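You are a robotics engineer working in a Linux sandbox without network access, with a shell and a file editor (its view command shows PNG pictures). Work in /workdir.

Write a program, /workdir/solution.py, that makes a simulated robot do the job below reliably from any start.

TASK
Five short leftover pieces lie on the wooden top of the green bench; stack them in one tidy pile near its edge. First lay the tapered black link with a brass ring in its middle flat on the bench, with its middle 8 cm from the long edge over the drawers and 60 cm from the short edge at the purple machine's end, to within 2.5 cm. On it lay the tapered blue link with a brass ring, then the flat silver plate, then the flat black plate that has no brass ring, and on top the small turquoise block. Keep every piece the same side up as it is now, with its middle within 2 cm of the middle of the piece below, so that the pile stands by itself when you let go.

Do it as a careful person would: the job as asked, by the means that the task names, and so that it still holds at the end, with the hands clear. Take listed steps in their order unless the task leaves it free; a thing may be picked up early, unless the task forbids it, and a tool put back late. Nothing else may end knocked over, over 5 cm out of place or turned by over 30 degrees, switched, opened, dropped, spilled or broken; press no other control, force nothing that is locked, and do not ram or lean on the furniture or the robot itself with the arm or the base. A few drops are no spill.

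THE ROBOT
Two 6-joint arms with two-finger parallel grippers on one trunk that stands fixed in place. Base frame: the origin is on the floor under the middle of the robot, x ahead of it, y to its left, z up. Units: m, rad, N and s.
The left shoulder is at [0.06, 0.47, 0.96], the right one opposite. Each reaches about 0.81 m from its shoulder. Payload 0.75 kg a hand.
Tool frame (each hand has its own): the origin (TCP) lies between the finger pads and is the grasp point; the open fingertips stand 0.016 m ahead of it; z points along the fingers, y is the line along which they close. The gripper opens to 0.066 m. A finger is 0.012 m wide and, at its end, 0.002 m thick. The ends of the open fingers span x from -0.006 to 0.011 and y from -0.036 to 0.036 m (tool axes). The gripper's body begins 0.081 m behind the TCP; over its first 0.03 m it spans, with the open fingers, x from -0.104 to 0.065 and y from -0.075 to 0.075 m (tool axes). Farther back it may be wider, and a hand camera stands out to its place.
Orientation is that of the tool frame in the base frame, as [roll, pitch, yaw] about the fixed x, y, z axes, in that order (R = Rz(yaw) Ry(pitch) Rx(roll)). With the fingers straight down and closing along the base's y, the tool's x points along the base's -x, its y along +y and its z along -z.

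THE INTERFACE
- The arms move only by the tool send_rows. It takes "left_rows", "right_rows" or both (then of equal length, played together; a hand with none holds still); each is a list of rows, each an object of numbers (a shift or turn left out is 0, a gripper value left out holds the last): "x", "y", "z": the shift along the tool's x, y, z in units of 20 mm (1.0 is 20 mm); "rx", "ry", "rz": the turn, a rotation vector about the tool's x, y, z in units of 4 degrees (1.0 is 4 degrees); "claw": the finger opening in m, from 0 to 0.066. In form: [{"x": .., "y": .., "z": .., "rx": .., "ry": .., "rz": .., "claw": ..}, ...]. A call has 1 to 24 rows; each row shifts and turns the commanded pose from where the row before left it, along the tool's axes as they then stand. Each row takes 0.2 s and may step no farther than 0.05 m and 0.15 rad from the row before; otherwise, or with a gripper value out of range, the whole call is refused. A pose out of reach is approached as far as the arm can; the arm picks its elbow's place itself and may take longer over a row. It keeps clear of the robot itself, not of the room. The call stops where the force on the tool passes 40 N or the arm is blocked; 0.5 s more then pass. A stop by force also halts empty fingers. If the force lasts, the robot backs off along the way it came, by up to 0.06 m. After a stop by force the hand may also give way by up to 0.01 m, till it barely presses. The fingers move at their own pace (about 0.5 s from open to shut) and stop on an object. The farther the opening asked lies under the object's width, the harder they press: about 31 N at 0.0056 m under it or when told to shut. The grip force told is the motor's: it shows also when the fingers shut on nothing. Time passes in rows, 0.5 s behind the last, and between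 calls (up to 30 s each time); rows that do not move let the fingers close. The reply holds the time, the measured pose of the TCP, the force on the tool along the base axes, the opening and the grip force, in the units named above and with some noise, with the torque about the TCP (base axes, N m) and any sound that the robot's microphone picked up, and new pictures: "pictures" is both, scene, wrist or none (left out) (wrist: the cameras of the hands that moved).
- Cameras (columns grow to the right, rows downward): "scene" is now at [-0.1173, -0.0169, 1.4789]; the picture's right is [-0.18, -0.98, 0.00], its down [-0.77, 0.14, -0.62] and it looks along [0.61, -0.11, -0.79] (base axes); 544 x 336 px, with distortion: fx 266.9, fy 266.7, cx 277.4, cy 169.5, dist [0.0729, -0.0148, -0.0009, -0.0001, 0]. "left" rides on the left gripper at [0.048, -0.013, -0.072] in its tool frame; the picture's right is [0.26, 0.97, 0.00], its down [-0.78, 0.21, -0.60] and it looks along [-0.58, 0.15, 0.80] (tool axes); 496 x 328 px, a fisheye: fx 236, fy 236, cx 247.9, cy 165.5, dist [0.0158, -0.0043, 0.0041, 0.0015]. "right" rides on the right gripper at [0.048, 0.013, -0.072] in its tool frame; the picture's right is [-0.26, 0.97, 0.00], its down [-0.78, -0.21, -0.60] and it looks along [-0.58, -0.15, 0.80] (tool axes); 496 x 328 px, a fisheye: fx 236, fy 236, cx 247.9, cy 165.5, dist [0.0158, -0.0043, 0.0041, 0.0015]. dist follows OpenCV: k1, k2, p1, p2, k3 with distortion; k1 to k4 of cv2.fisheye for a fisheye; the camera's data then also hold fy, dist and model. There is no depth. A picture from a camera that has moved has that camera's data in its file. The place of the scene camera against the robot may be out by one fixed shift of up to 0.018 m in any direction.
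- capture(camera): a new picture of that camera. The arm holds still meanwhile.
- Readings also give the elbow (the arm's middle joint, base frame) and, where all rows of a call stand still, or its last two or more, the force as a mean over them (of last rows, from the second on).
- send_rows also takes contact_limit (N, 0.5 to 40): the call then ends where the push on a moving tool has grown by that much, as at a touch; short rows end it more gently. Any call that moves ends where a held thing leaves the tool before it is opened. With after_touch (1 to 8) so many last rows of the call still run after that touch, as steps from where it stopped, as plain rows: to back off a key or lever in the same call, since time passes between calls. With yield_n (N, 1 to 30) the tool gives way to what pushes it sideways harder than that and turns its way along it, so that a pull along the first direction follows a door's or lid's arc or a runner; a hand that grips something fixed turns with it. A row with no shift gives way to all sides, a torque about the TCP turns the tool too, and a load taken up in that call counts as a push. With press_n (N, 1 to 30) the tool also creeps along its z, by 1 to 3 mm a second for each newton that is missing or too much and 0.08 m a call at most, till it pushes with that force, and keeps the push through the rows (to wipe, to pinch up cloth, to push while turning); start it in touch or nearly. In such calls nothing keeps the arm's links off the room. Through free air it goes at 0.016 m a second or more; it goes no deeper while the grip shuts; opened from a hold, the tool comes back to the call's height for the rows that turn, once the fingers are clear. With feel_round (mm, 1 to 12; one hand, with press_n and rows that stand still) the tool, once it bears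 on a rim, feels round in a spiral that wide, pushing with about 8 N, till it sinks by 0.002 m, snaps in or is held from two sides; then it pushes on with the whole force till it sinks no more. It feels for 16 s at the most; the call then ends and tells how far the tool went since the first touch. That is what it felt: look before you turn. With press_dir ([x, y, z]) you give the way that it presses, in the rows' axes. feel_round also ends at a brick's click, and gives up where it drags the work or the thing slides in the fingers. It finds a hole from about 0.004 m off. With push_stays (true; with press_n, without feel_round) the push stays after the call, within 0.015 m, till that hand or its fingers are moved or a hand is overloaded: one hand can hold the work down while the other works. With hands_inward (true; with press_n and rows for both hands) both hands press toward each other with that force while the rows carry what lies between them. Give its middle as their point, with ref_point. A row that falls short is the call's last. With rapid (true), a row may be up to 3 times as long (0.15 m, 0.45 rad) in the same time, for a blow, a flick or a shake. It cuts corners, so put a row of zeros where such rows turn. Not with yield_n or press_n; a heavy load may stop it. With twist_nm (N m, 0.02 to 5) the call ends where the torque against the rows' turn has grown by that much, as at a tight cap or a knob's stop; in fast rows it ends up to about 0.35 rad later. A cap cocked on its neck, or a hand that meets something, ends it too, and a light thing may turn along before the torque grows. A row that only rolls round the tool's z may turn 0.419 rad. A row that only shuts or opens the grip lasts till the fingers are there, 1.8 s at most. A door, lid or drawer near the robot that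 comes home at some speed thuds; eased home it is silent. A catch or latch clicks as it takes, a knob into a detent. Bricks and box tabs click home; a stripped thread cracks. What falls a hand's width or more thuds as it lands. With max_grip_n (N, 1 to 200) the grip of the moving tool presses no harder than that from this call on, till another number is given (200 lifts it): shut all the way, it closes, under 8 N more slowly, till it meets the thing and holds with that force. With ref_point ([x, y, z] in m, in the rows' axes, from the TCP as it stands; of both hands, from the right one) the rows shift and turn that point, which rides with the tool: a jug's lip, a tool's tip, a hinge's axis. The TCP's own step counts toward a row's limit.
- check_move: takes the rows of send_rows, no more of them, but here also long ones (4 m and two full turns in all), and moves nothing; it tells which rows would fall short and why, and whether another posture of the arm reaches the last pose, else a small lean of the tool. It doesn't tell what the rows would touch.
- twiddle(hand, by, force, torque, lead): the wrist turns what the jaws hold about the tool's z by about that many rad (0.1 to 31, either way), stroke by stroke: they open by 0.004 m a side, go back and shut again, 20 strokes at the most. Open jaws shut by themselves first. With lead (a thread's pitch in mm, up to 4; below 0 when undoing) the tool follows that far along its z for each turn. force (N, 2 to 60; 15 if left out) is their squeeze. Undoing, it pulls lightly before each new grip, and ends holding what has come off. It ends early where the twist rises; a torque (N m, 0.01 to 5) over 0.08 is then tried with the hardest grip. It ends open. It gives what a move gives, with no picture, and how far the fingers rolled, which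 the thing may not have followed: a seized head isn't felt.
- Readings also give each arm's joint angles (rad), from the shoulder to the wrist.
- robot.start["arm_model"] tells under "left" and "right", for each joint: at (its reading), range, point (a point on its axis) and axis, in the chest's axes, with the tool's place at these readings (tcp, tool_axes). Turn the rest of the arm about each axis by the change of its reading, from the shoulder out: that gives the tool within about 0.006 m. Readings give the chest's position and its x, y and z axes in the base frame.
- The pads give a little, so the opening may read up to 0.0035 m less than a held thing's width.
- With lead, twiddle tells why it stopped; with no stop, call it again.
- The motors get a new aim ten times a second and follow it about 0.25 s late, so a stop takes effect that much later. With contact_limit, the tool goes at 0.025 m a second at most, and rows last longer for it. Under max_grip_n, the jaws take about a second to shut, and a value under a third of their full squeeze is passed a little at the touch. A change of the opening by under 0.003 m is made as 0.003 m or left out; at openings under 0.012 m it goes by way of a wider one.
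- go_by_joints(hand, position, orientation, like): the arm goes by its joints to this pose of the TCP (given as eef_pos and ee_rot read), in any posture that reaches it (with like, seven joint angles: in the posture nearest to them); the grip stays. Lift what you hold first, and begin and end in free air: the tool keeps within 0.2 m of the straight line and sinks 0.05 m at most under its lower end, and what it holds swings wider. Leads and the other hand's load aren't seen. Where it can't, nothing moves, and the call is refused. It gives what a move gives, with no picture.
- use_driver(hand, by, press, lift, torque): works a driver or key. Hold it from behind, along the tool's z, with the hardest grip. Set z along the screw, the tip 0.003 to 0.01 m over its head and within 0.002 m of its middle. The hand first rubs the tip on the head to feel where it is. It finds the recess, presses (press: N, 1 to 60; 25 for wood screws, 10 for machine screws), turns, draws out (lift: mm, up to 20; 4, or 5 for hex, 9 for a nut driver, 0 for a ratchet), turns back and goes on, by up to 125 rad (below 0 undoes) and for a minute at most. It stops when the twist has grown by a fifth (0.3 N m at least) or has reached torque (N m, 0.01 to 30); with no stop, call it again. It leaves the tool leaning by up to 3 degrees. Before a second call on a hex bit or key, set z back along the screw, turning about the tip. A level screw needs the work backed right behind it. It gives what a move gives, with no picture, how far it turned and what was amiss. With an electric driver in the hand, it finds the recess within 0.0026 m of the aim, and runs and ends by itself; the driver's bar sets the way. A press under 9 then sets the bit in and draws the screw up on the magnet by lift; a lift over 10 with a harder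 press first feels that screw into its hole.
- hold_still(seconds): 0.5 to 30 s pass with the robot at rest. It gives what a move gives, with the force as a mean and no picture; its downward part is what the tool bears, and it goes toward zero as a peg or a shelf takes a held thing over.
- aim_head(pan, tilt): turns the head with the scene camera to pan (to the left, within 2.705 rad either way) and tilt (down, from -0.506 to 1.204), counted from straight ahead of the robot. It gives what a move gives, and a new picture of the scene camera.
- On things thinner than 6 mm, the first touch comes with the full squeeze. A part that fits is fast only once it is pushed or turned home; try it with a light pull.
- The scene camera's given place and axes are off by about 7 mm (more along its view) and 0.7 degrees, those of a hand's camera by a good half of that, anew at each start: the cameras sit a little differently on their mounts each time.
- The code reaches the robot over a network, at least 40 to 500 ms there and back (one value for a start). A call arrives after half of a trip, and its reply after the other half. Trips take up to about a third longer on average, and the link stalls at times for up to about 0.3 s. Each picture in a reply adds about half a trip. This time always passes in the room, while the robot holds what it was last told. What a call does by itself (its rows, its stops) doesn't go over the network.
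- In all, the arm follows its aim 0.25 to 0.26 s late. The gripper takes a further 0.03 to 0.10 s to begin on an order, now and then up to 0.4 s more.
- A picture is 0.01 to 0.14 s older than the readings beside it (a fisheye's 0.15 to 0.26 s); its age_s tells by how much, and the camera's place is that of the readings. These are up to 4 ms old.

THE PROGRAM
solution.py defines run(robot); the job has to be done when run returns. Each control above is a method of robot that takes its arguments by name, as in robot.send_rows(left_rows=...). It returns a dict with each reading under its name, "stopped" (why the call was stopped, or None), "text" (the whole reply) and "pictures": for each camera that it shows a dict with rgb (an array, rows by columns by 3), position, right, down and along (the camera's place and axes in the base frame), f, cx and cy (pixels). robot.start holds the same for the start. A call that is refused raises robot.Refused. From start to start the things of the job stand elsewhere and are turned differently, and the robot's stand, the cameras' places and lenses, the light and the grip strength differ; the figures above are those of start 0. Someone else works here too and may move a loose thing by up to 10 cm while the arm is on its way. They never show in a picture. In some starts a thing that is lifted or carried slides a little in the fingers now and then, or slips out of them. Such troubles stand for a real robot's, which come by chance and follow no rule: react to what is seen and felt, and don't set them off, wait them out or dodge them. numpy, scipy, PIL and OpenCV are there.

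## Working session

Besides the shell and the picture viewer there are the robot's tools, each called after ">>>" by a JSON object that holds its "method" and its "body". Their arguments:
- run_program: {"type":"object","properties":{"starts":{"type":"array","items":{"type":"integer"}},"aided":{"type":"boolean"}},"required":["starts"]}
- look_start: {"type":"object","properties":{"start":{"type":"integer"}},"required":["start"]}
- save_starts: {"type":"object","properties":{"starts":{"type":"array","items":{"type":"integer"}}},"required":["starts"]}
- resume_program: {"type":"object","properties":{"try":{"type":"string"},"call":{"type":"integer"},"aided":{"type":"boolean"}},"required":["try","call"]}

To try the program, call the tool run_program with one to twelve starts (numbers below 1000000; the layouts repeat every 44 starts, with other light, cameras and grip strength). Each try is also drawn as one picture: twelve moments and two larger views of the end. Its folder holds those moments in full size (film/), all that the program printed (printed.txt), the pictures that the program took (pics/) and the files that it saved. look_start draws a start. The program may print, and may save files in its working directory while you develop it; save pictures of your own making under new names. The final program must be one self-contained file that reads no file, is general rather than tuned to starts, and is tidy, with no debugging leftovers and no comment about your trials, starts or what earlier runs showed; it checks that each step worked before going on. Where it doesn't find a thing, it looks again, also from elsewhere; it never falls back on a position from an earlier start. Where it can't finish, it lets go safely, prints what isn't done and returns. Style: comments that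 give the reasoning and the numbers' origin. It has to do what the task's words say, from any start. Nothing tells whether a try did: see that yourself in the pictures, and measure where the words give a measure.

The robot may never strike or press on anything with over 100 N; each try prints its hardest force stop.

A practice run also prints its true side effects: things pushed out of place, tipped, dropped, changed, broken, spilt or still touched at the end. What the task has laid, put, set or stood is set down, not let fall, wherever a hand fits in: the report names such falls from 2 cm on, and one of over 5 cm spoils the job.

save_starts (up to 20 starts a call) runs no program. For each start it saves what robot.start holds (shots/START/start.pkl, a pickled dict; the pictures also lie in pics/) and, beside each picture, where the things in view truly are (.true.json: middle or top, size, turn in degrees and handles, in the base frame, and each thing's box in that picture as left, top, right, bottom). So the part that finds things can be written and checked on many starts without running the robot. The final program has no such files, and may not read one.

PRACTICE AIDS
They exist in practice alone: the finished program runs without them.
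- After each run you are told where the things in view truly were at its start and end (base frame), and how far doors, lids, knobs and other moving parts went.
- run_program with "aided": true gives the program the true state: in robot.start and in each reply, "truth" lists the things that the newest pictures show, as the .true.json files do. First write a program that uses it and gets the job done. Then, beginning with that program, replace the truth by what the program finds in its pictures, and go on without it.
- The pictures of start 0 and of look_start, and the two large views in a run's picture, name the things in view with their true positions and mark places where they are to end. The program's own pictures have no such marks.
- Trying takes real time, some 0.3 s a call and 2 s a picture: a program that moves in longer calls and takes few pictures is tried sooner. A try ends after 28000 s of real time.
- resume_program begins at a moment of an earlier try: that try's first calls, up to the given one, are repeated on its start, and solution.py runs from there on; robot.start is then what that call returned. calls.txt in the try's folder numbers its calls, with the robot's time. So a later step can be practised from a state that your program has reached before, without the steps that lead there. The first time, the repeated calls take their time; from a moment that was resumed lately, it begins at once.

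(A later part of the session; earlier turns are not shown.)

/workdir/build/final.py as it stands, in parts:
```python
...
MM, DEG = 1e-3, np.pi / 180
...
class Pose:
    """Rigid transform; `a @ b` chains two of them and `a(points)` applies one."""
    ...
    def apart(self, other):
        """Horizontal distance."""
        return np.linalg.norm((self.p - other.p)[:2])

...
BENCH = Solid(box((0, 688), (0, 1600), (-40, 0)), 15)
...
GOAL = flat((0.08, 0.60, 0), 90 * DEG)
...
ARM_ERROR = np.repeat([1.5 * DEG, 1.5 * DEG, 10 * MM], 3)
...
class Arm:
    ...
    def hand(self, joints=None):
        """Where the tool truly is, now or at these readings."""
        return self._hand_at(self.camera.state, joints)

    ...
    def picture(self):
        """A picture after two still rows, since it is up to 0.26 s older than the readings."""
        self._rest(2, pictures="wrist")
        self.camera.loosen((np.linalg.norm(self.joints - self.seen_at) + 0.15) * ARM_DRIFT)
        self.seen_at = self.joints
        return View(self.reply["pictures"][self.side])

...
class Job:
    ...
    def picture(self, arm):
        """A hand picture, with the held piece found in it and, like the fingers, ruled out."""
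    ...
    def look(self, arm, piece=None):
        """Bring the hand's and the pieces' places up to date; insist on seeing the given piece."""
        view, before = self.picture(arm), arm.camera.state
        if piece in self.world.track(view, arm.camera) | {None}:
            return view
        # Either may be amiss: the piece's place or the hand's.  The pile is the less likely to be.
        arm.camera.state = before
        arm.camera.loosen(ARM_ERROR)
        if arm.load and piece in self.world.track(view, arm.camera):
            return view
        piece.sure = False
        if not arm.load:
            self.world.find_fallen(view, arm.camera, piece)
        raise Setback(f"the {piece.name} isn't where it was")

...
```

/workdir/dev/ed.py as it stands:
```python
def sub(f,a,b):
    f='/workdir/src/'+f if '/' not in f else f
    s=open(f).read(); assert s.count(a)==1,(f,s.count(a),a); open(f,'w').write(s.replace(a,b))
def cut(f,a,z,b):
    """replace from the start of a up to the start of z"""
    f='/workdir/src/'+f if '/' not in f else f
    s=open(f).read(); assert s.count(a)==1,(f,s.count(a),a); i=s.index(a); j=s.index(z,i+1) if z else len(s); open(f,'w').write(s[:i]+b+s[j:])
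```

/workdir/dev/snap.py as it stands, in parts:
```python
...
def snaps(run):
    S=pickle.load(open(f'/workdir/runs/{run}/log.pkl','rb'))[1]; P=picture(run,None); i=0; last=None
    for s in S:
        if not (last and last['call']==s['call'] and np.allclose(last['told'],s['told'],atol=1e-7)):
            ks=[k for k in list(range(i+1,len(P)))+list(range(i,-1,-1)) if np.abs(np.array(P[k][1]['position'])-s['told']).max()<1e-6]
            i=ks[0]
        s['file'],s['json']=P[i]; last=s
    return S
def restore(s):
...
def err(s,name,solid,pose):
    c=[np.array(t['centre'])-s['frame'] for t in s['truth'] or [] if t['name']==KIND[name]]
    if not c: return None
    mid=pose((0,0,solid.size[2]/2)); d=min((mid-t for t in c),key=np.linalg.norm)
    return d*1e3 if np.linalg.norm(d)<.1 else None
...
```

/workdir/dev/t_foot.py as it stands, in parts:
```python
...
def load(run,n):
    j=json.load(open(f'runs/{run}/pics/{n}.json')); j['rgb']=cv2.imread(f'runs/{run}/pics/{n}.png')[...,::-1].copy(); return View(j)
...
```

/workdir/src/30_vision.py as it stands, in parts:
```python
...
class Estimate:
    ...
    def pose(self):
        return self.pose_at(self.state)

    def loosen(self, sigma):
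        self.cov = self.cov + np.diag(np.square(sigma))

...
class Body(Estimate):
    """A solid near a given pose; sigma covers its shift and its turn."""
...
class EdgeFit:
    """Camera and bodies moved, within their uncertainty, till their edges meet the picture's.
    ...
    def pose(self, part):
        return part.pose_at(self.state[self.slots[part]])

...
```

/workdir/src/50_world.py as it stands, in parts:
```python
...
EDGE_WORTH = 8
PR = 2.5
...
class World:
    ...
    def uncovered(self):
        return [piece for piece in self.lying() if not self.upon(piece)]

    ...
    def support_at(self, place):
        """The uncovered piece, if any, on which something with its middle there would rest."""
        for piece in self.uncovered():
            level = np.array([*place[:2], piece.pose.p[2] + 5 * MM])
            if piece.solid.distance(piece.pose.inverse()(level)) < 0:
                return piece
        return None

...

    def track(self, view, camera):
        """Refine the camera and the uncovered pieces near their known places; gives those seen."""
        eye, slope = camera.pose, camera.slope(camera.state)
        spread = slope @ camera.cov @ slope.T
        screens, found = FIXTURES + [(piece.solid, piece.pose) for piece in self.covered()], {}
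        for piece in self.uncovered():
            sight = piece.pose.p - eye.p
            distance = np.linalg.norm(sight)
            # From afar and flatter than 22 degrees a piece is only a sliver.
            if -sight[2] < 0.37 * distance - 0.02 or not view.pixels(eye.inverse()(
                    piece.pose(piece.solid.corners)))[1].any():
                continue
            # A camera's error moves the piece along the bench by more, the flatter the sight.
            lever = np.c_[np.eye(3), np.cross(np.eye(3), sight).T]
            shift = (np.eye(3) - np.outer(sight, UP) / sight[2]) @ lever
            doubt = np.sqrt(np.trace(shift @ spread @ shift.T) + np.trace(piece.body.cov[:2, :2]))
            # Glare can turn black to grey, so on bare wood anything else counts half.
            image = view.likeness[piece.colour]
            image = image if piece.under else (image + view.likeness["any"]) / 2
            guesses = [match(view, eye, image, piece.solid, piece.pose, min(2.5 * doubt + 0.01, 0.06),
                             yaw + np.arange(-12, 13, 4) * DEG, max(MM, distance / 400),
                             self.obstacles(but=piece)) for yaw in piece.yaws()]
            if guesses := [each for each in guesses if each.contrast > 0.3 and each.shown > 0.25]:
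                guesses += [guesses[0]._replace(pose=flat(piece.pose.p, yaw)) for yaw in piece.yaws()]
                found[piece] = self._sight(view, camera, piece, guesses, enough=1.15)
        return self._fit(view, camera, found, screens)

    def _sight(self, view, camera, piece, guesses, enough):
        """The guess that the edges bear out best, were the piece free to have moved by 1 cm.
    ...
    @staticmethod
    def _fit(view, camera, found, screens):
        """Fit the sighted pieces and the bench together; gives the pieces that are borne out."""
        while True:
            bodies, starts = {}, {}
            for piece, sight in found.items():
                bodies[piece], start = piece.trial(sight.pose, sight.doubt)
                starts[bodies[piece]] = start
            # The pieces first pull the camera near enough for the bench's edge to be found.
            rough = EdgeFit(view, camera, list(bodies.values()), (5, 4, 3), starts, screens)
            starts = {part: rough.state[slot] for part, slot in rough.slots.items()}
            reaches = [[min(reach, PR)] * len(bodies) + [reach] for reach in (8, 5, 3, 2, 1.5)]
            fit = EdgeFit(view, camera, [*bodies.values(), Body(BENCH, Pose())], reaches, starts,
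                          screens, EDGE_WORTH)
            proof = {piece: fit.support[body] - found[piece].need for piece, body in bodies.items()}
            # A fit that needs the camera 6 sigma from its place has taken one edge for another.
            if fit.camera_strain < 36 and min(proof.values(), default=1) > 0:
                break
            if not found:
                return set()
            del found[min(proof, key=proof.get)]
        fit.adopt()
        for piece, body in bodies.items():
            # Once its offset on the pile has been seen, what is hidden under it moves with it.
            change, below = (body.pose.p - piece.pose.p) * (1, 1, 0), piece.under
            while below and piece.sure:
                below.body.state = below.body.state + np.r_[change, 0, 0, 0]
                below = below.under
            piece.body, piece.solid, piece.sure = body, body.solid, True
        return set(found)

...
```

View /workdir/pics/a.png

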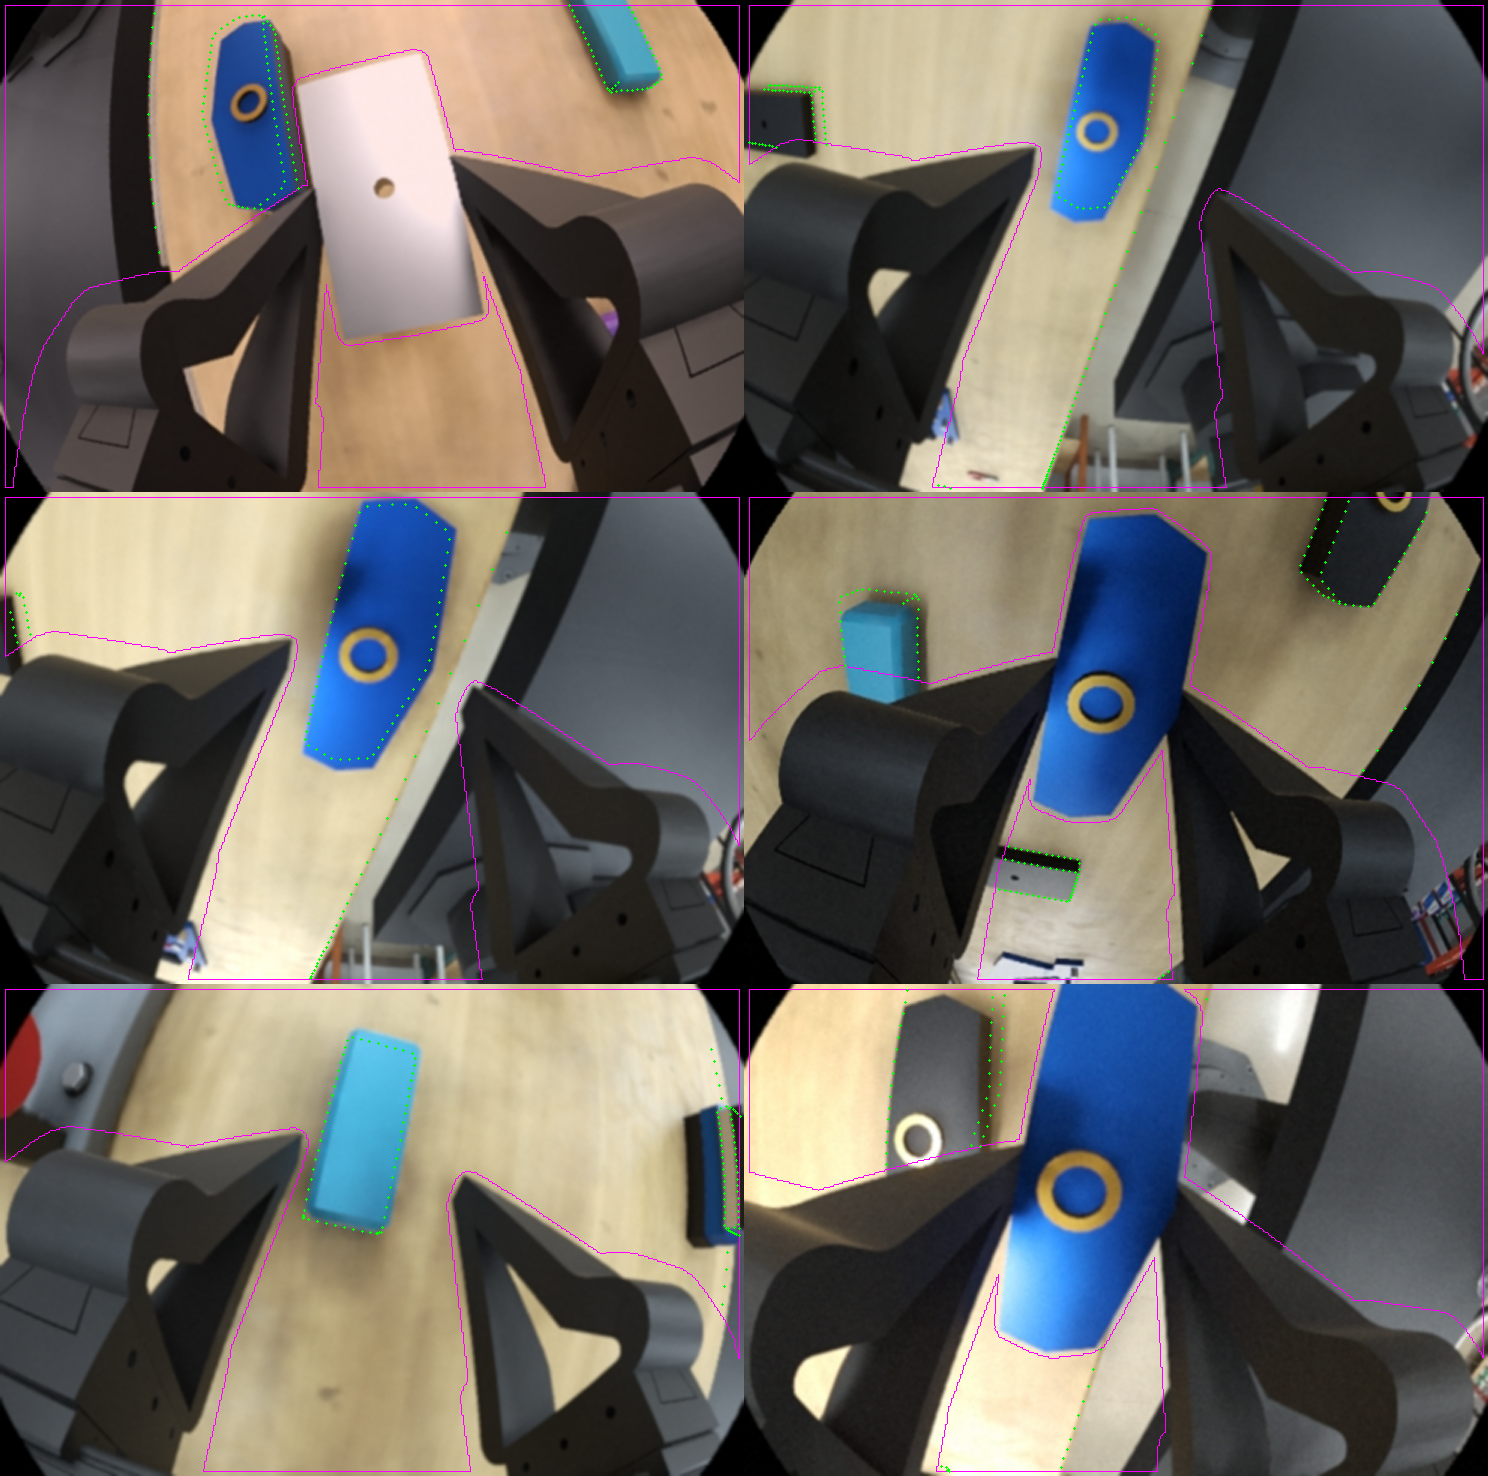

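```bash
cd /workdir && export PYTHONPATH=$PYTHONPATH:dev && cat > /tmp/e.py <<'E'
from ed import *
W,A,P,J,G,V='50_world.py','40_arm.py','60_plan.py','70_job.py','10_geometry.py','30_vision.py'
sub(W,'''    def track(self, view, camera):
        """Refine the camera and the uncovered pieces near their known places; gives those seen."""
''','''    def track(self, view, camera, only=None):
        """Refine the camera and the uncovered pieces near their known places; gives those seen.

        With `only`, all else in the picture is left aside, even the bench.
        """
''')
sub(W,'''        for piece in self.uncovered():
            sight = piece.pose.p - eye.p
''','''        for piece in [only] if only else self.uncovered():
            sight = piece.pose.p - eye.p
''')
sub(W,'''        return self._fit(view, camera, found, screens)

''','''        return self._fit(view, camera, found, screens, bench=not only)

''')
sub(W,'''    def _fit(view, camera, found, screens):''','''    def _fit(view, camera, found, screens, bench=True):''')
sub(W,'''            reaches = [[min(reach, PR)] * len(bodies) + [reach] for reach in (8, 5, 3, 2, 1.5)]
            fit = EdgeFit(view, camera, [*bodies.values(), Body(BENCH, Pose())], reaches, starts,
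                          screens, EDGE_WORTH)
''','''            reaches = [[min(reach, PR)] * len(bodies) + [reach] * bench
                       for reach in (8, 5, 3, 2, 1.5)]
            fit = EdgeFit(view, camera, [*bodies.values()] + [Body(BENCH, Pose())] * bench, reaches,
                          starts, screens, EDGE_WORTH)
''')
sub(W,'''            # Once its offset on the pile has been seen, what is hidden under it moves with it.
            change, below = (body.pose.p - piece.pose.p) * (1, 1, 0), piece.under
            while below and piece.sure:
''','''            # A small change is the map's own error, so what is hidden under the piece shares it.
            change, below = (body.pose.p - piece.pose.p) * (1, 1, 0), piece.under
            while below and piece.sure and np.linalg.norm(change) < 6 * MM:
''')
cut(J,'''        view, before = self.picture(arm), arm.camera.state''','''        piece.sure = False
''','''        view, camera = self.picture(arm), arm.camera
        doubled = camera.state, 4 * camera.cov
        if piece in self.world.track(view, camera) | {None}:
            return view
        # Something else in the picture may have misled the fit, or the hand is farther off.
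        camera.state, camera.cov = doubled
        if self.world.track(view, camera, only=piece):
            return view
        camera.loosen(ARM_ERROR)
''')
E
python /tmp/e.py && ./build.sh dev && cat > dev/t_want.py <<'E'
# replay the insisting looks (target = nearest uncovered piece that is truly at its place)
from snap import *
import final,os,time
cv2.setNumThreads(1)
for k,x in os.environ.items():
    if k.startswith("SET_"): setattr(final,k[4:],eval(x))
LAST={}; f0=EdgeFit.adopt
def ad(self): LAST['fit']=self; f0(self)
EdgeFit.adopt=ad
O=[]
for run in sys.argv[2:]:
    done=set(); L=[l.split(None,1) for l in open(f'/workdir/runs/{run}/log.txt') if l[:3].strip().isdigit()]
    want={}; cur=None
    for c,l in L:
        if l.startswith(('PICK','SLIDE')): cur=' '.join(l.split(']')[-2 if 0 else 0].split()[1:3]) if l.startswith('PICK') else None
        elif l.startswith(('PUT','SETBACK')): cur=None
        elif l.startswith('carried to') and not l.split(']')[0].endswith(' 0'): want[int(c)+1]='pile'
        elif l.startswith('look') and cur: want[int(c)]=cur
    for s in snaps(run):
        if s['call'] in done or 'fallen' in s or s['call'] not in want or not s['arm']: continue
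        done.add(s['call']); w,v,cam,arm=restore(s)
        p=min(w.uncovered(),key=lambda p:p.pose.apart(GOAL)) if want[s['call']]=='pile' else next(p for p in w.pieces if p.name==want[s['call']])
        if not p.body: continue
        pre=err(s,p.name,p.solid,p.pose); known=cam.state,4*cam.cov; how=1
        if p not in w.track(v,cam):
            cam.state,cam.cov=known; how=2 if w.track(v,cam,p) else 0
        e=err(s,p.name,p.solid,p.pose); le=err(s,arm.name,arm.load.solid,arm.hand()@arm.load.pose) if arm.load else None
        O.append(dict(run=run,call=s['call'],name=p.name,pile=want[s['call']]=='pile',pre=pre,how=how,su=how and LAST['fit'].support[p.body],e=e,rel=None if le is None or e is None else le-e))
pickle.dump(O,open(sys.argv[1],'wb'))
E
cat > dev/t_want2.py <<'E'
import pickle,sys,numpy as np
np.set_printoptions(precision=1,suppress=True,linewidth=200)
O=[o for f in sys.argv[1:] for o in pickle.load(open(f,'rb'))]
for pile in (0,1):
    Q=[o for o in O if o['pile']==pile]; there=[o for o in Q if o['pre'] is not None and np.linalg.norm(o['pre'])<10]
    print('pile' if pile else 'pick',len(Q),'there',len(there),'how',np.bincount([o['how'] for o in there]),'su pct',np.percentile([o['su'] for o in there if o['how']],[0,1,3,10,25,50])*100)
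    for o in Q:
        t=o in there if 0 else any(o is x for x in there); big=o['rel'] is not None and np.linalg.norm(o['rel'][:2])>4
        if (t and o['how']!=1) or (not t and o['how']) or (o['how'] and (o['su']<.72 or big)): print('  ',o['run'],o['call'],o['name'],'how',o['how'],'su %.0f'%(o['su']*100),'pre',o['pre'],'e',o['e'],'rel',o['rel'])
E
export OMP_NUM_THREADS=1 OPENBLAS_NUM_THREADS=1; python dev/t_want.py /tmp/wa.pkl $(ls runs | grep '^017\|^013_start4') & python dev/t_want.py /tmp/wb.pkl $(ls runs | grep '^016\|^013_start[56]'); wait; python dev/t_want2.py /tmp/wa.pkl /tmp/wb.pkl
```

```text
pick 551 there 540 how [  3 529   8] su pct [ 73.3  77.8  79.7  85.7  95.  100. ]
   013_start48 25 black link how 2 su 97 pre [-0.1 -0.5 -0. ] e [ 0.5 -0.1 -0. ] rel None
   013_start48 28 black link how 2 su 94 pre [-0.8 -2.2 -0. ] e [-0.5 -1.5 -0. ] rel None
   017_start104 102 silver plate how 2 su 100 pre [0.6 2.8 0. ] e [-0.1  2.9  0. ] rel None
   017_start104 115 silver plate how 1 su 93 pre [-5.3  4.1 15.7] e [-9.9  5.5 18.2] rel None
   017_start104 117 silver plate how 1 su 76 pre [-10.1   5.4  18.5] e [-9.5  6.5 17.2] rel None
   017_start104 120 silver plate how 1 su 91 pre [-10.3   3.9  16.9] e [-9.9  3.  16.9] rel None
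   017_start147 54 blue link how 2 su 100 pre [-0.2 -1.9 -0. ] e [ 0.  -1.3 -0. ] rel None
   017_start147 56 blue link how 2 su 100 pre [ 0.8 -0.9 -0. ] e [ 0.1 -1.2  0. ] rel None
   017_start147 59 blue link how 2 su 100 pre [ 0.8 -2.  -0. ] e [-0.2 -1.9  0. ] rel None
   017_start147 216 turquoise block how 2 su 80 pre [-0.5 -0.9 -0. ] e [-0.4 -0.7 -0. ] rel None
   017_start149 75 blue link how 0 su 0 pre [-0.9 -0.3 -0. ] e [-0.9 -0.3 -0. ] rel None
   017_start149 218 turquoise block how 0 su 0 pre [-0.9 -0.7 -0. ] e [-0.9 -0.7 -0. ] rel None
   013_start50 120 silver plate how 0 su 0 pre [-0.9 -2.3 -0. ] e [-0.9 -2.3 -0. ] rel None
   016_start88 49 black link how 2 su 78 pre [-1.2 -1.  -0. ] e [-1.3 -1.4 -0. ] rel None
   016_start97 38 black link how 1 su 78 pre [-20.5   3.5  24.2] e [-11.8   1.2  17. ] rel None
   016_start97 40 black link how 2 su 53 pre [-12.7   1.3  18.3] e [-12.1   2.3  17.1] rel None
pile 136 there 135 how [  0 132   3] su pct [68.2 73.3 75.  78.7 87.5 96.6]
   017_start104 74 black link how 1 su 68 pre [-2.1  0.1  0. ] e [-2.7 -1.3  0. ] rel [ 0.1 18.7 -0.4]
   017_start104 205 black plate how 2 su 79 pre [-1.7  6.3 -0.1] e [-1.2  7.7 -0.1] rel [-4.5 -4.8 -6.2]
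   017_start142 108 blue link how 2 su 97 pre [-2.9 -0.3  0. ] e [-3.  -0.5  0. ] rel [ 0.8 -1.   0.1]
   013_start54 109 blue link how 2 su 99 pre [-1.4 -0.3  0.1] e [-1.5 -0.5  0.1] rel [ 0.2 -0.5  1.4]
   016_start89 211 black plate how 1 su 77 pre [-1.8 -0.7 -0.2] e [-1.7 -0.1 -0.2] rel [-1.5 -5.2 -2.1]
   016_start97 239 black plate how 1 su 75 pre [-2.1 -2.5 -0.1] e [-3.  -1.8 -0. ] rel [ 0.2  5.3 -0.1]
```

```bash
cd /workdir && wc -l src/*.py && cat dev/harness.py && cat build.sh
```

```text
   21 src/00_head.py
  114 src/10_geometry.py
   58 src/20_things.py
  288 src/30_vision.py
  265 src/40_arm.py
  315 src/50_world.py
  276 src/60_plan.py
  296 src/70_job.py
 1633 total


# ================================================================ practice harness (not part of the final program)
import pickle as _pickle, time as _time, traceback as _tb
_LINES, _CALLS, _T = [], [], {'pieces': {}, 'frame': None, 'job': None, 'call': 0}
_KIND = {'black link': 'rocker link', 'blue link': 'rocker link', 'silver plate': 'brake adapter',
         'black plate': 'brake adapter', 'turquoise block': 'hose block'}
def _f(a, k=1e3, d=1): return '[' + ' '.join('%.*f' % (d, x * k) for x in np.ravel(a)) + ']'
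def _log(*a): _LINES.append('%3d %s' % (len(_CALLS), ' '.join(map(str, a))))
def _truth(r):
    _T['now'] = []
    for t in r.get('truth') or []:
        if t['name'] == 'wheel bench': _T['frame'] = np.array([t['centre'][0] - .344, t['centre'][1] - .8, .9])
    for t in r.get('truth') or []:
        if t['name'] in _KIND.values(): _T['now'].append(t)
def _err(name, solid, pose):
    c = [t for t in _T.get('now', []) if t['name'] == _KIND[name]]
    if not c or _T['frame'] is None: return ''
    mid = pose((0, 0, solid.size[2] / 2))
    t = min(c, key=lambda t: np.linalg.norm(np.array(t['centre']) - _T['frame'] - mid))
    d = mid - (np.array(t['centre']) - _T['frame'])
    if np.linalg.norm(d) > .12: return ''
    dy = wrap(pose.yaw + np.pi * (solid is LINK_TURNED) - t['yaw'] * DEG, 2 * np.pi if solid in TURNED else np.pi)
    return ' err%s %.1f%s' % (_f(d), dy / DEG, ' TILT%s' % t['tilt'] if t.get('tilt') else '')
_SENDS, _SNAPS = [], []
class _Robot:
    def __init__(s, robot): s._r, s.start, s.Refused = robot, robot.start, robot.Refused; _truth(robot.start)
    def __getattr__(s, name):
        def call(**k):
            try: r = getattr(s._r, name)(**k)
            except s.Refused as e:
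                _CALLS.append(name); _log('REFUSED', name, e); raise
            _CALLS.append(name)
            if r.get('pictures'): _truth(r)
            if r.get('stopped'): _log('STOPPED', r['stopped'][:400])
            extra = [l for l in r['text'].split('\n') if l.strip() and not l.startswith(('t:', 'left_', 'right_', 'chest', 'head'))]
            if extra and extra[0][:40] not in _T.setdefault('texts', set()) or r.get('sound'):
                _T['texts'].add(extra[0][:40]); _log('TEXT', ' / '.join(extra)[:200], r.get('sound'))
            return r
        return call
def _wrap(cls, name, after=None, before=None):
    f = getattr(cls, name)
    def g(*a, **k):
        if before: before(*a, **k)
        try: r = f(*a, **k)
        except Setback as e:
            if not getattr(e, 'logged', 0): _log('SETBACK in', name, e); e.logged = 1
            raise
        if after: after(r, *a, **k)
        return r
    setattr(cls, name, staticmethod(g) if isinstance(cls.__dict__[name], staticmethod) else g)
def _short(p): return p.name[:3] + p.name.split()[1][0]
def _pieces(w, seen=None):
    return ' | '.join('%s%s %.0f%s%s' % (_short(p), _f(p.pose.p, d=0), p.pose.yaw / DEG, '^' * bool(p.under), _err(p.name, p.solid, p.pose))
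                      for p in w.lying() if seen is None or p in seen)
def _snap(w, view, camera, arm):
    _SNAPS.append(dict(call=len(_CALLS), told=view.told.p, state=camera.state, cov=camera.cov, truth=_T.get('now'), frame=_T['frame'],
        guess=(w.guess.p, w.guess.R), arm=arm and dict(side=arm.side, joints=arm.joints, mount=(arm.mount.p, arm.mount.R), stand=(arm.stand.p, arm.stand.R), opening=arm.opening,
            load=arm.load and (_T['piece'].name, arm.load.solid is LINK_TURNED, arm.load.pose.p, arm.load.pose.R)),
        clutter=[s.corners for s, _ in w.clutter],
        pieces=[p.body and (p.pose.p, p.pose.R, p.body.cov, p.solid is LINK_TURNED, p.under and p.under.name) for p in w.pieces]))
def _arm_of(camera): return next((a for a in _T['job'].arms if a.camera is camera), None)
def _track_before(w, view, camera):
    arm = _arm_of(camera); _snap(w, view, camera, arm); _T['strains'] = []; _T['scores'] = []
    if arm: _T['h0'] = arm.hand()
def _load(arm):
    L = arm.hand() @ arm.load.pose
    return ' LOAD%s tilt%s%s' % (_f(L.p), _f(L.R[2, :2], 1 / DEG), _err(_T['piece'].name, arm.load.solid, L))
def _track_after(r, w, view, camera):
    arm = _arm_of(camera)
    if not arm:
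        _log('head strain' + 's' * int(max(_T['strains'][1::2]) > 15), _f(_T['strains'][1::2], 1, 0), 'sc', '[' + ' '.join(_T['scores']) + ']', 'su', _f(_T['support'], 100, 0), [_short(p) for p in w.uncovered() if p not in r])
        return
    h = arm.hand(); s = 'look %s hand%s moved%s%s strain%s' % (arm.side[0], _f(h.p, d=0), _f(h.minus(_T['h0'])[:3]), _f(h.minus(_T['h0'])[3:], 1 / DEG), _f(_T['strains'][1::2], 1, 0))
    _log(s, 'sc' + '[' + ' '.join(_T['scores']) + ']', 'su' + _f(_T['support'], 100, 0), _load(arm) if arm.load else '', '::', _pieces(w, r))
_wrap(Job, '__init__', lambda r, job, robot: _T.update(job=job))
_wrap(EdgeFit, '__init__', lambda r, fit, *a: (_T.setdefault('strains', []).append(fit.camera_strain), _T.update(support=list(fit.support.values()))))
_match = match
def match(*a, **k):
    r = _match(*a, **k); _T.setdefault('scores', []).append('%.0f/%.0f' % (r.contrast * 100, r.shown * 100)); return r
_wrap(World, 'track', _track_after, _track_before)
_wrap(Job, 'gauge_load', lambda r, arm, view: _log('  load su', _f(_T['support'], 100, 0), 'state', _f(arm.load.state[:3]), _f(arm.load.state[3:], 1 / DEG), 'open %.1f' % (arm.opening * 1e3), _load(arm)))
_wrap(World, 'survey', lambda r, w, *a: _log('SURVEY', _pieces(w), ('MISSING %s' % [p.name for p in w.missing()]) * bool(w.missing()), 'clutter', len(w.clutter)))
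_wrap(World, 'search', lambda r, w, view, camera, piece, *a: r and piece.body and _log('STRAY' if w.upon(piece) or piece.under else 'FOUND', piece.name, _f(piece.pose.p), _f(r.pose.p)))
def _pick_before(job, pl, g, shift=None):
    _T['piece'] = pl.piece; h = pl.grip_pose(g)
    _log('PICK' if shift is None else 'SLIDE' + _f(shift), pl.piece.name, g.arm.side, 'lean %.0f skew %d aside %.0f' % (np.arcsin(h.R[2, 0]) / DEG, g.skew, np.linalg.norm(g.aside) * 1e3), 'q', _f(g.arm.joints_for(h), 1, 2))
_wrap(Job, 'pick', None, _pick_before)
_wrap(Job, 'slide', None, _pick_before)
_wrap(Job, 'put', None, lambda job, pl, g: _log('PUT skew', g.skew))
_wrap(Job, 'carry', lambda r, job, pl, g, place: _log('  carried to', _f(place.p, d=0), '%.0f' % (place.yaw / DEG)))
_wrap(Arm, 'settle', lambda r, arm, hand, *a: _log('  settle n%d first' % len(_T['misses']), _T['misses'][0], 'miss', _f(arm.hand().minus(hand)[:3]), 'lag', _f(arm.extra_lag[:, 1:3], d=0)), lambda *a: _T.update(misses=[]))
_wrap(Arm, 'line', lambda r, arm, hand, *a, **k: _T.setdefault('misses', []).append(_f(arm.hand().minus(hand)[:3], d=0)))
_wrap(Arm, 'touch_down', lambda r, arm, hand: _log('  touch miss', _f(arm.hand().minus(hand)[:3]), 'F', arm.reply[arm.side + '_contact_force']))
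_wrap(Arm, 'grip', lambda r, arm, o: _log('  grip %.0f -> %.1f' % (o * 1e3, arm.opening * 1e3), 'hand', _f(arm.hand().p)))
_wrap(Arm, 'calibrate', lambda r, arm: _log('mount', arm.side, _f(arm.mount.p - _T['m0'].p)), lambda arm: _T.update(m0=arm.mount))
_wrap(Arm, '_send', lambda r, arm, commands, *a, **k: _SENDS[-1].update(after=arm.joints, F=arm.reply[arm.side + '_contact_force']),
      lambda arm, commands, *a, **k: _SENDS.append(dict(call=len(_CALLS), side=arm.side, before=arm.joints, command=arm.command, path=np.array(commands), load=bool(arm.load), z=arm.hand().p[2])))
_run = run
def run(robot):
    t0 = _time.process_time()
    try: _run(_Robot(robot))
    except Exception: _log(_tb.format_exc()); raise
    finally:
        _log('cpu %.0f' % (_time.process_time() - t0))
        open('log.txt', 'w').write('\n'.join(_LINES) + '\n')
        _pickle.dump((_SENDS, _SNAPS), open('log.pkl', 'wb'))
def _fallen_before(w, view, camera, piece):
    _snap(w, view, camera, _arm_of(camera)); _SNAPS[-1]['fallen'] = piece.name; _T['scores'] = []
_wrap(World, 'find_fallen', lambda r, w, view, camera, piece: _log('FALLEN', piece.name, 'sure' * piece.sure, 'sc', ' '.join(_T['scores']), 'tilt', _f(piece.pose.R[2, :2], 1 / DEG), _pieces(w, [piece])), _fallen_before)
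#!/bin/sh
cd /workdir && cat src/[0-9]*.py > build/final.py && cp build/final.py solution.py
if [ "$1" = dev ]; then cat dev/harness.py >> solution.py; [ -n "$2" ] && cat dev/$2.py >> solution.py; fi
exit 0
```

```bash
cd /workdir && cat src/50_world.py
```

```text
# ---------------------------------------------------------------- what lies where

# Blur and glare shift all of a body's edges alike, so together they are worth only a few points.
EDGE_WORTH = 8
PR = 2.5

Sight = namedtuple("Sight", "pose doubt need")


class Piece:
    def __init__(self, name, solid, colour):
        self.name, self.solid, self.colour = name, solid, colour
        self.body = None        # where it lies; None till it is found and while it is held
        self.under = None       # the piece that it lies on
        self.sure = False       # whether it has been seen there
        self.flipped = False    # whether it was seen to have landed upside down
        self.attempts = []      # the failed ones, as (arm, tool pose)

    @property
    def pose(self):
        return self.body.pose

    @property
    def top(self):
        """The pose of a piece lying squarely on this one."""
        return self.pose.shifted(UP * self.solid.size[2])

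    def lay(self, pose, under=None, doubt=3 * MM):
        """Take it to lie flat at this place; the doubt holds for its middle and its ends."""
        place = (*pose.p[:2], under.top.p[2] if under else 0.0)
        sigma = doubt, doubt, 0.5 * MM if under else 1e-6, 1e-6, 1e-6, doubt / 0.05
        self.body = Body(self.solid, flat(place, pose.yaw), sigma)
        self.under, self.sure = under, False

    def failures(self):
        """The failed attempts on it where it lies now."""
        return [(arm, hand) for arm, hand in self.attempts if hand.apart(self.pose) < 25 * MM]

    def yaws(self):
        """Its yaw, and for a link, whose taper tells its two ends apart, the opposite one."""
        return self.pose.yaw + np.array((0, np.pi) if self.solid in TURNED else (0,))

    def trial(self, pose, doubt):
        """A copy of its Body with so much more doubt, and the copy's state at a pose nearby."""
        turn = wrap(pose.yaw - self.pose.yaw)
        body = Body(TURNED[self.solid] if abs(turn) > np.pi / 2 else self.solid, self.pose)
        body.cov = self.body.cov
        body.loosen([doubt] * 2 + [1e-6] * 3 + [doubt / 0.05])
        return body, np.r_[pose.p - self.pose.p, 0, 0, wrap(turn, np.pi)]


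class World:
    """The bench and the things on it, as the cameras tell them."""

    def __init__(self, robot):
        self.robot = robot
        self.pieces = [Piece(*entry) for entry in ORDER]
        self.clutter = []       # other loose things, as (solid, pose)
        self.guess, self.told = Pose(), Pose()
        # The head camera's error on its mount, then the error of the robot's guessed stand.
        self.head = Estimate(
            lambda state: self.stand(state) @ self.told @ Pose().nudged(state[:6]),
            [9 * MM] * 3 + [0.7 * DEG] * 3 + [30 * MM] * 2 + [3 * DEG])

    def stand(self, state):
        """The robot's base in the bench's frame."""
        return self.guess.nudged(np.r_[state[6:8], 0, 0, 0, state[8]])

    def lying(self):
        return [piece for piece in self.pieces if piece.body]

    def upon(self, piece):
        return next((other for other in self.lying() if other.under is piece), None)

    def uncovered(self):
        return [piece for piece in self.lying() if not self.upon(piece)]

    def covered(self):
        return [piece for piece in self.lying() if self.upon(piece)]

    def missing(self):
        return [piece for piece in self.pieces if not piece.sure and not self.upon(piece)]

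    def obstacles(self, but=None):
        return FIXTURES + self.clutter + [(piece.solid, piece.pose)
                                          for piece in self.lying() if piece is not but]

    def support_at(self, place):
        """The uncovered piece, if any, on which something with its middle there would rest."""
        for piece in self.uncovered():
            level = np.array([*place[:2], piece.pose.p[2] + 5 * MM])
            if piece.solid.distance(piece.pose.inverse()(level)) < 0:
                return piece
        return None

    def head_view(self, pan, tilt=0.8):
        return View(self.robot.aim_head(pan=pan, tilt=tilt)["pictures"]["scene"])

    def _aim(self, view):
        self.told = view.told
        self.head.loosen([0.5 * MM] * 3 + [0.05 * DEG] * 3 + [0.5 * MM] * 2 + [0.05 * DEG])

    def find_bench(self):
        """Fit the bench's outline in three pictures, which between them show both its ends.

        Its known size corrects the head camera's height and tilt, on which the 60 cm hang.
        """
        for tilt in (0.8, 0.7, 0.9):
            views = [self.head_view(pan, tilt) for pan in (-0.5, 0.55, 0.0)]
            # Any bench whose corner is within reach of the right arm, squarely or not.
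            self.guess = match(views[0], views[0].told, views[0].likeness["wood"], BENCH,
                               Pose((0.3, -0.6, BENCH_HEIGHT)), 0.45,
                               np.arange(-15, 16, 1.5) * DEG, 10 * MM).pose.inverse()
            bench, support = Body(BENCH, Pose()), {}
            unsure = self.head.state, self.head.cov
            # Each round weighs all three pictures anew, so that none can lead the others astray.
            for reach in (12, 12, 10, 8, 6, 4, 3, 2, 2):
                starts = {self.head: self.head.state}
                self.head.state, self.head.cov = unsure
                for view in views:
                    self._aim(view)
                    fit = EdgeFit(view, self.head, [bench], [reach], starts, FIXTURES)
                    fit.adopt()
                    support[view] = fit.support[bench]
            if min(support.values()) > 0.5:
                return views[::-1]
            self.head.state, self.head.cov = unsure
        raise Setback("the bench's edges can't be made out")

    def track(self, view, camera, only=None):
        """Refine the camera and the uncovered pieces near their known places; gives those seen.

        With `only`, all else in the picture is left aside, even the bench.
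        """
        eye, slope = camera.pose, camera.slope(camera.state)
        spread = slope @ camera.cov @ slope.T
        screens, found = FIXTURES + [(piece.solid, piece.pose) for piece in self.covered()], {}
        for piece in [only] if only else self.uncovered():
            sight = piece.pose.p - eye.p
            distance = np.linalg.norm(sight)
            # From afar and flatter than 22 degrees a piece is only a sliver.
            if -sight[2] < 0.37 * distance - 0.02 or not view.pixels(eye.inverse()(
                    piece.pose(piece.solid.corners)))[1].any():
                continue
            # A camera's error moves the piece along the bench by more, the flatter the sight.
            lever = np.c_[np.eye(3), np.cross(np.eye(3), sight).T]
            shift = (np.eye(3) - np.outer(sight, UP) / sight[2]) @ lever
            doubt = np.sqrt(np.trace(shift @ spread @ shift.T) + np.trace(piece.body.cov[:2, :2]))
            # Glare can turn black to grey, so on bare wood anything else counts half.
            image = view.likeness[piece.colour]
            image = image if piece.under else (image + view.likeness["any"]) / 2
            guesses = [match(view, eye, image, piece.solid, piece.pose, min(2.5 * doubt + 0.01, 0.06),
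                             yaw + np.arange(-12, 13, 4) * DEG, max(MM, distance / 400),
                             self.obstacles(but=piece)) for yaw in piece.yaws()]
            if guesses := [each for each in guesses if each.contrast > 0.3 and each.shown > 0.25]:
                guesses += [guesses[0]._replace(pose=flat(piece.pose.p, yaw)) for yaw in piece.yaws()]
                found[piece] = self._sight(view, camera, piece, guesses, enough=1.15)
        return self._fit(view, camera, found, screens, bench=not only)

    def _sight(self, view, camera, piece, guesses, enough):
        """The guess that the edges bear out best, were the piece free to have moved by 1 cm.

        Colour alone can take a part of a link for its other end.  Gives that guess's pose, how far
        the piece may be off the map, and the share of its edges that a fit must meet: nearly as
        many as here, 40 % at least, and so many that share and contrast add up to `enough`.
        """
        sights = []
        for pose, contrast, _ in guesses:
            body, start = piece.trial(pose, 10 * MM)
            fit = EdgeFit(view, camera, [body], (5, 4, 3, 2, 1.5), {body: start},
                          self.obstacles(but=piece))
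            # The head camera stands firm, so there a clear shift is the piece's and not its own.
            moved = camera is self.head and fit.pose(body).apart(piece.pose) > 6 * MM
            # On a par, a link keeps its way round.
            sights.append((fit.merit - 2 * (body.solid is not piece.solid), pose,
                           (10 if moved else 1.5) * MM,
                           max(fit.support[body] - 0.2, 0.4, enough - contrast)))
        return Sight(*max(sights, key=lambda sight: sight[0])[1:])

    @staticmethod
    def _fit(view, camera, found, screens, bench=True):
        """Fit the sighted pieces and the bench together; gives the pieces that are borne out."""
        while True:
            bodies, starts = {}, {}
            for piece, sight in found.items():
                bodies[piece], start = piece.trial(sight.pose, sight.doubt)
                starts[bodies[piece]] = start
            # The pieces first pull the camera near enough for the bench's edge to be found.
            rough = EdgeFit(view, camera, list(bodies.values()), (5, 4, 3), starts, screens)
            starts = {part: rough.state[slot] for part, slot in rough.slots.items()}
            reaches = [[min(reach, PR)] * len(bodies) + [reach] * bench
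                       for reach in (8, 5, 3, 2, 1.5)]
            fit = EdgeFit(view, camera, [*bodies.values()] + [Body(BENCH, Pose())] * bench, reaches,
                          starts, screens, EDGE_WORTH)
            proof = {piece: fit.support[body] - found[piece].need for piece, body in bodies.items()}
            # A fit that needs the camera 6 sigma from its place has taken one edge for another.
            if fit.camera_strain < 36 and min(proof.values(), default=1) > 0:
                break
            if not found:
                return set()
            del found[min(proof, key=proof.get)]
        fit.adopt()
        for piece, body in bodies.items():
            # A small change is the map's own error, so what is hidden under the piece shares it.
            change, below = (body.pose.p - piece.pose.p) * (1, 1, 0), piece.under
            while below and piece.sure and np.linalg.norm(change) < 6 * MM:
                below.body.state = below.body.state + np.r_[change, 0, 0, 0]
                below = below.under
            piece.body, piece.solid, piece.sure = body, body.solid, True
        return set(found)

    def search(self, view, camera, piece, around, radius):
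        """Look for a piece on the bare bench; gives a copy of it that lies there, or None."""
        # In the pile, its own place stays ruled out: from above it would pass for one behind.
        but = None if piece.under or self.upon(piece) else piece
        screens = self.obstacles(but)
        avoid = [other.pose.p for other in self.lying() if other is not but]
        image, copy = view.likeness[piece.colour], Piece(piece.name, piece.solid, piece.colour)
        for _ in range(3):
            # The silhouette changes with the place, so match coarsely, then again on the spot.
            copy.lay(match(view, camera.pose, image, copy.solid, around, radius,
                           np.arange(0, 180, 10) * DEG, 2.5 * MM, screens, avoid).pose)
            best = match(view, camera.pose, image, copy.solid, copy.pose, 10 * MM,
                         np.add.outer(copy.yaws(), np.arange(-9, 10, 3) * DEG).flat, 1.5 * MM,
                         screens, avoid)
            copy.lay(best.pose, doubt=10 * MM)
            # Contrast and edges add up to over 1.6 for a piece, under 1.5 for a rag or a tool.
            if best.contrast > 0.5 and best.shown > 0.7 \
                    and shows_brass(view, camera.pose, copy.top) == (copy.solid in TURNED) \
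                    and self._fit(view, camera, {copy: Sight(best.pose, 0, 1.55 - best.contrast)}, screens):
                return copy
            avoid.append(best.pose.p)
        return None

    def find_fallen(self, view, camera, piece):
        """Look from close by for a piece that may have landed on another or propped against it."""
        twins = [other.pose.p for other in self.uncovered()
                 if other is not piece and other.colour == piece.colour]
        # Its apparent size tells its height; the fit then tries it tilted in every way.
        best = max((match(view, camera.pose, view.likeness[piece.colour], piece.solid,
                          flat((*piece.pose.p[:2], height), 0), 0.08, np.arange(0, 180, 10) * DEG,
                          2 * MM, FIXTURES, twins) for height in np.arange(0, 60, 8) * MM),
                   key=lambda found: found.contrast * found.shown)
        eye, fits = Body(None, camera.pose), {}
        for solid, tilt in itertools.product({piece.solid, TURNED.get(piece.solid, piece.solid)},
                                             box((-25, 0, 25), (-30, -12, 0, 12, 30), [0])):
            body = Body(solid, best.pose, [10 * MM] * 3 + [20 * DEG] * 3)
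            fits[body] = EdgeFit(view, eye, [body], (15, 10, 6, 4, 3, 2, 1.5),
                                 {body: np.r_[0, 0, 0, best.pose.R @ tilt * DEG]})
        body = max(fits, key=lambda body: fits[body].merit)
        pose, solid = fits[body].pose(body), body.solid
        ring = shows_brass(view, camera.pose, pose @ Pose(UP * solid.size[2]))
        # Where less than about half of it shows, its edges fit at any height.
        if best.contrast * best.shown < 0.4 or fits[body].support[body] < 0.7 \
                or (ring and solid not in TURNED):
            return
        piece.solid, piece.body = solid, None
        piece.lay(pose, self.support_at(pose.p), doubt=5 * MM)
        # Propped on the thinnest piece, its middle is 5 mm over the bench.
        if not piece.under and pose.p[2] > 4 * MM:
            piece.body = Body(solid, pose, [4 * MM] * 3 + [4 * DEG] * 3)
        piece.sure = True
        if best.shown > 0.9:        # else a link's ring, which is on its top, may only be hidden
            piece.flipped = solid in TURNED and not ring

    def review(self, view, camera, seen, around, radius):
        """Track the pieces in a picture, search it for the others, and add to those seen."""
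        # Tracking is lenient, so it alone doesn't settle the place of a piece that is in doubt.
        doubted = self.missing()
        seen |= self.track(view, camera)
        for piece in [piece for piece in self.pieces if piece not in seen or piece in doubted]:
            above, below = self.upon(piece), piece.under
            # A covered piece can only have been knocked out of the pile, and not far.
            area = (flat(piece.pose.p * (1, 1, 0), 0), 0.15) if above else (around, radius)
            if found := self.search(view, camera, piece, *area):
                piece.body, piece.solid = found.body, found.solid
                piece.under, piece.sure = None, True
                seen.add(piece)
                while above:
                    above.lay(above.pose, below, doubt=8 * MM)
                    seen.discard(above)
                    above, below = self.upon(above), above

    def find_clutter(self, view):
        """Box the dark or blue patches that are neither piece nor fixture, as 25 mm high."""
        cell, eye, like = 4 * MM, self.head.pose, view.likeness
        known = FIXTURES + [(piece.solid, piece.pose) for piece in self.lying()]
        grid, values, shows = top_view(view, eye, like["any"] - like["silver"],
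                                       WORK_AREA.p + 3 * MM * UP, WORK_RADIUS, cell, known)
        # Blur and shadows reach 25 mm beyond the things that are known.
        shows = cv2.erode(shows.astype(np.uint8), np.ones((13, 13), np.uint8))
        patches = shows * (values > 0.5) * (grid[..., 0] > 0.01) * (grid[..., 0] < 0.4)
        patches = cv2.morphologyEx(patches, cv2.MORPH_OPEN, np.ones((4, 4), np.uint8))
        self.clutter = []
        for outline in cv2.findContours(patches, cv2.RETR_EXTERNAL, cv2.CHAIN_APPROX_NONE)[0]:
            places = grid[outline[:, 0, 1], outline[:, 0, 0], :2] / MM
            corners = cv2.boxPoints(cv2.minAreaRect(places.astype(np.float32)))
            self.clutter.append((Solid(prism(corners, (0, 25)), 8), Pose()))

    def survey(self, views=()):
        """Bring the map up to date with the head camera, turning it for what it doesn't see."""
        goal = self.stand(self.head.state).inverse()(GOAL.p)
        ahead = np.arctan2(goal[1] - self.told.p[1], goal[0] - self.told.p[0] + 0.1)
        turned = (self.head_view(ahead + pan, tilt)
                  for pan, tilt in ((0, 0.8), (-0.35, 0.9), (0.35, 0.7)))
        seen, first = set(), None
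        for view in itertools.chain(views, turned):
            first = first or view
            self._aim(view)
            self.review(view, self.head, seen, WORK_AREA, WORK_RADIUS)
            if all(piece in seen or self.upon(piece) for piece in self.pieces):
                # Only now is it safe to take all else for clutter.
                self._aim(first)
                self.find_clutter(first)
                return
```

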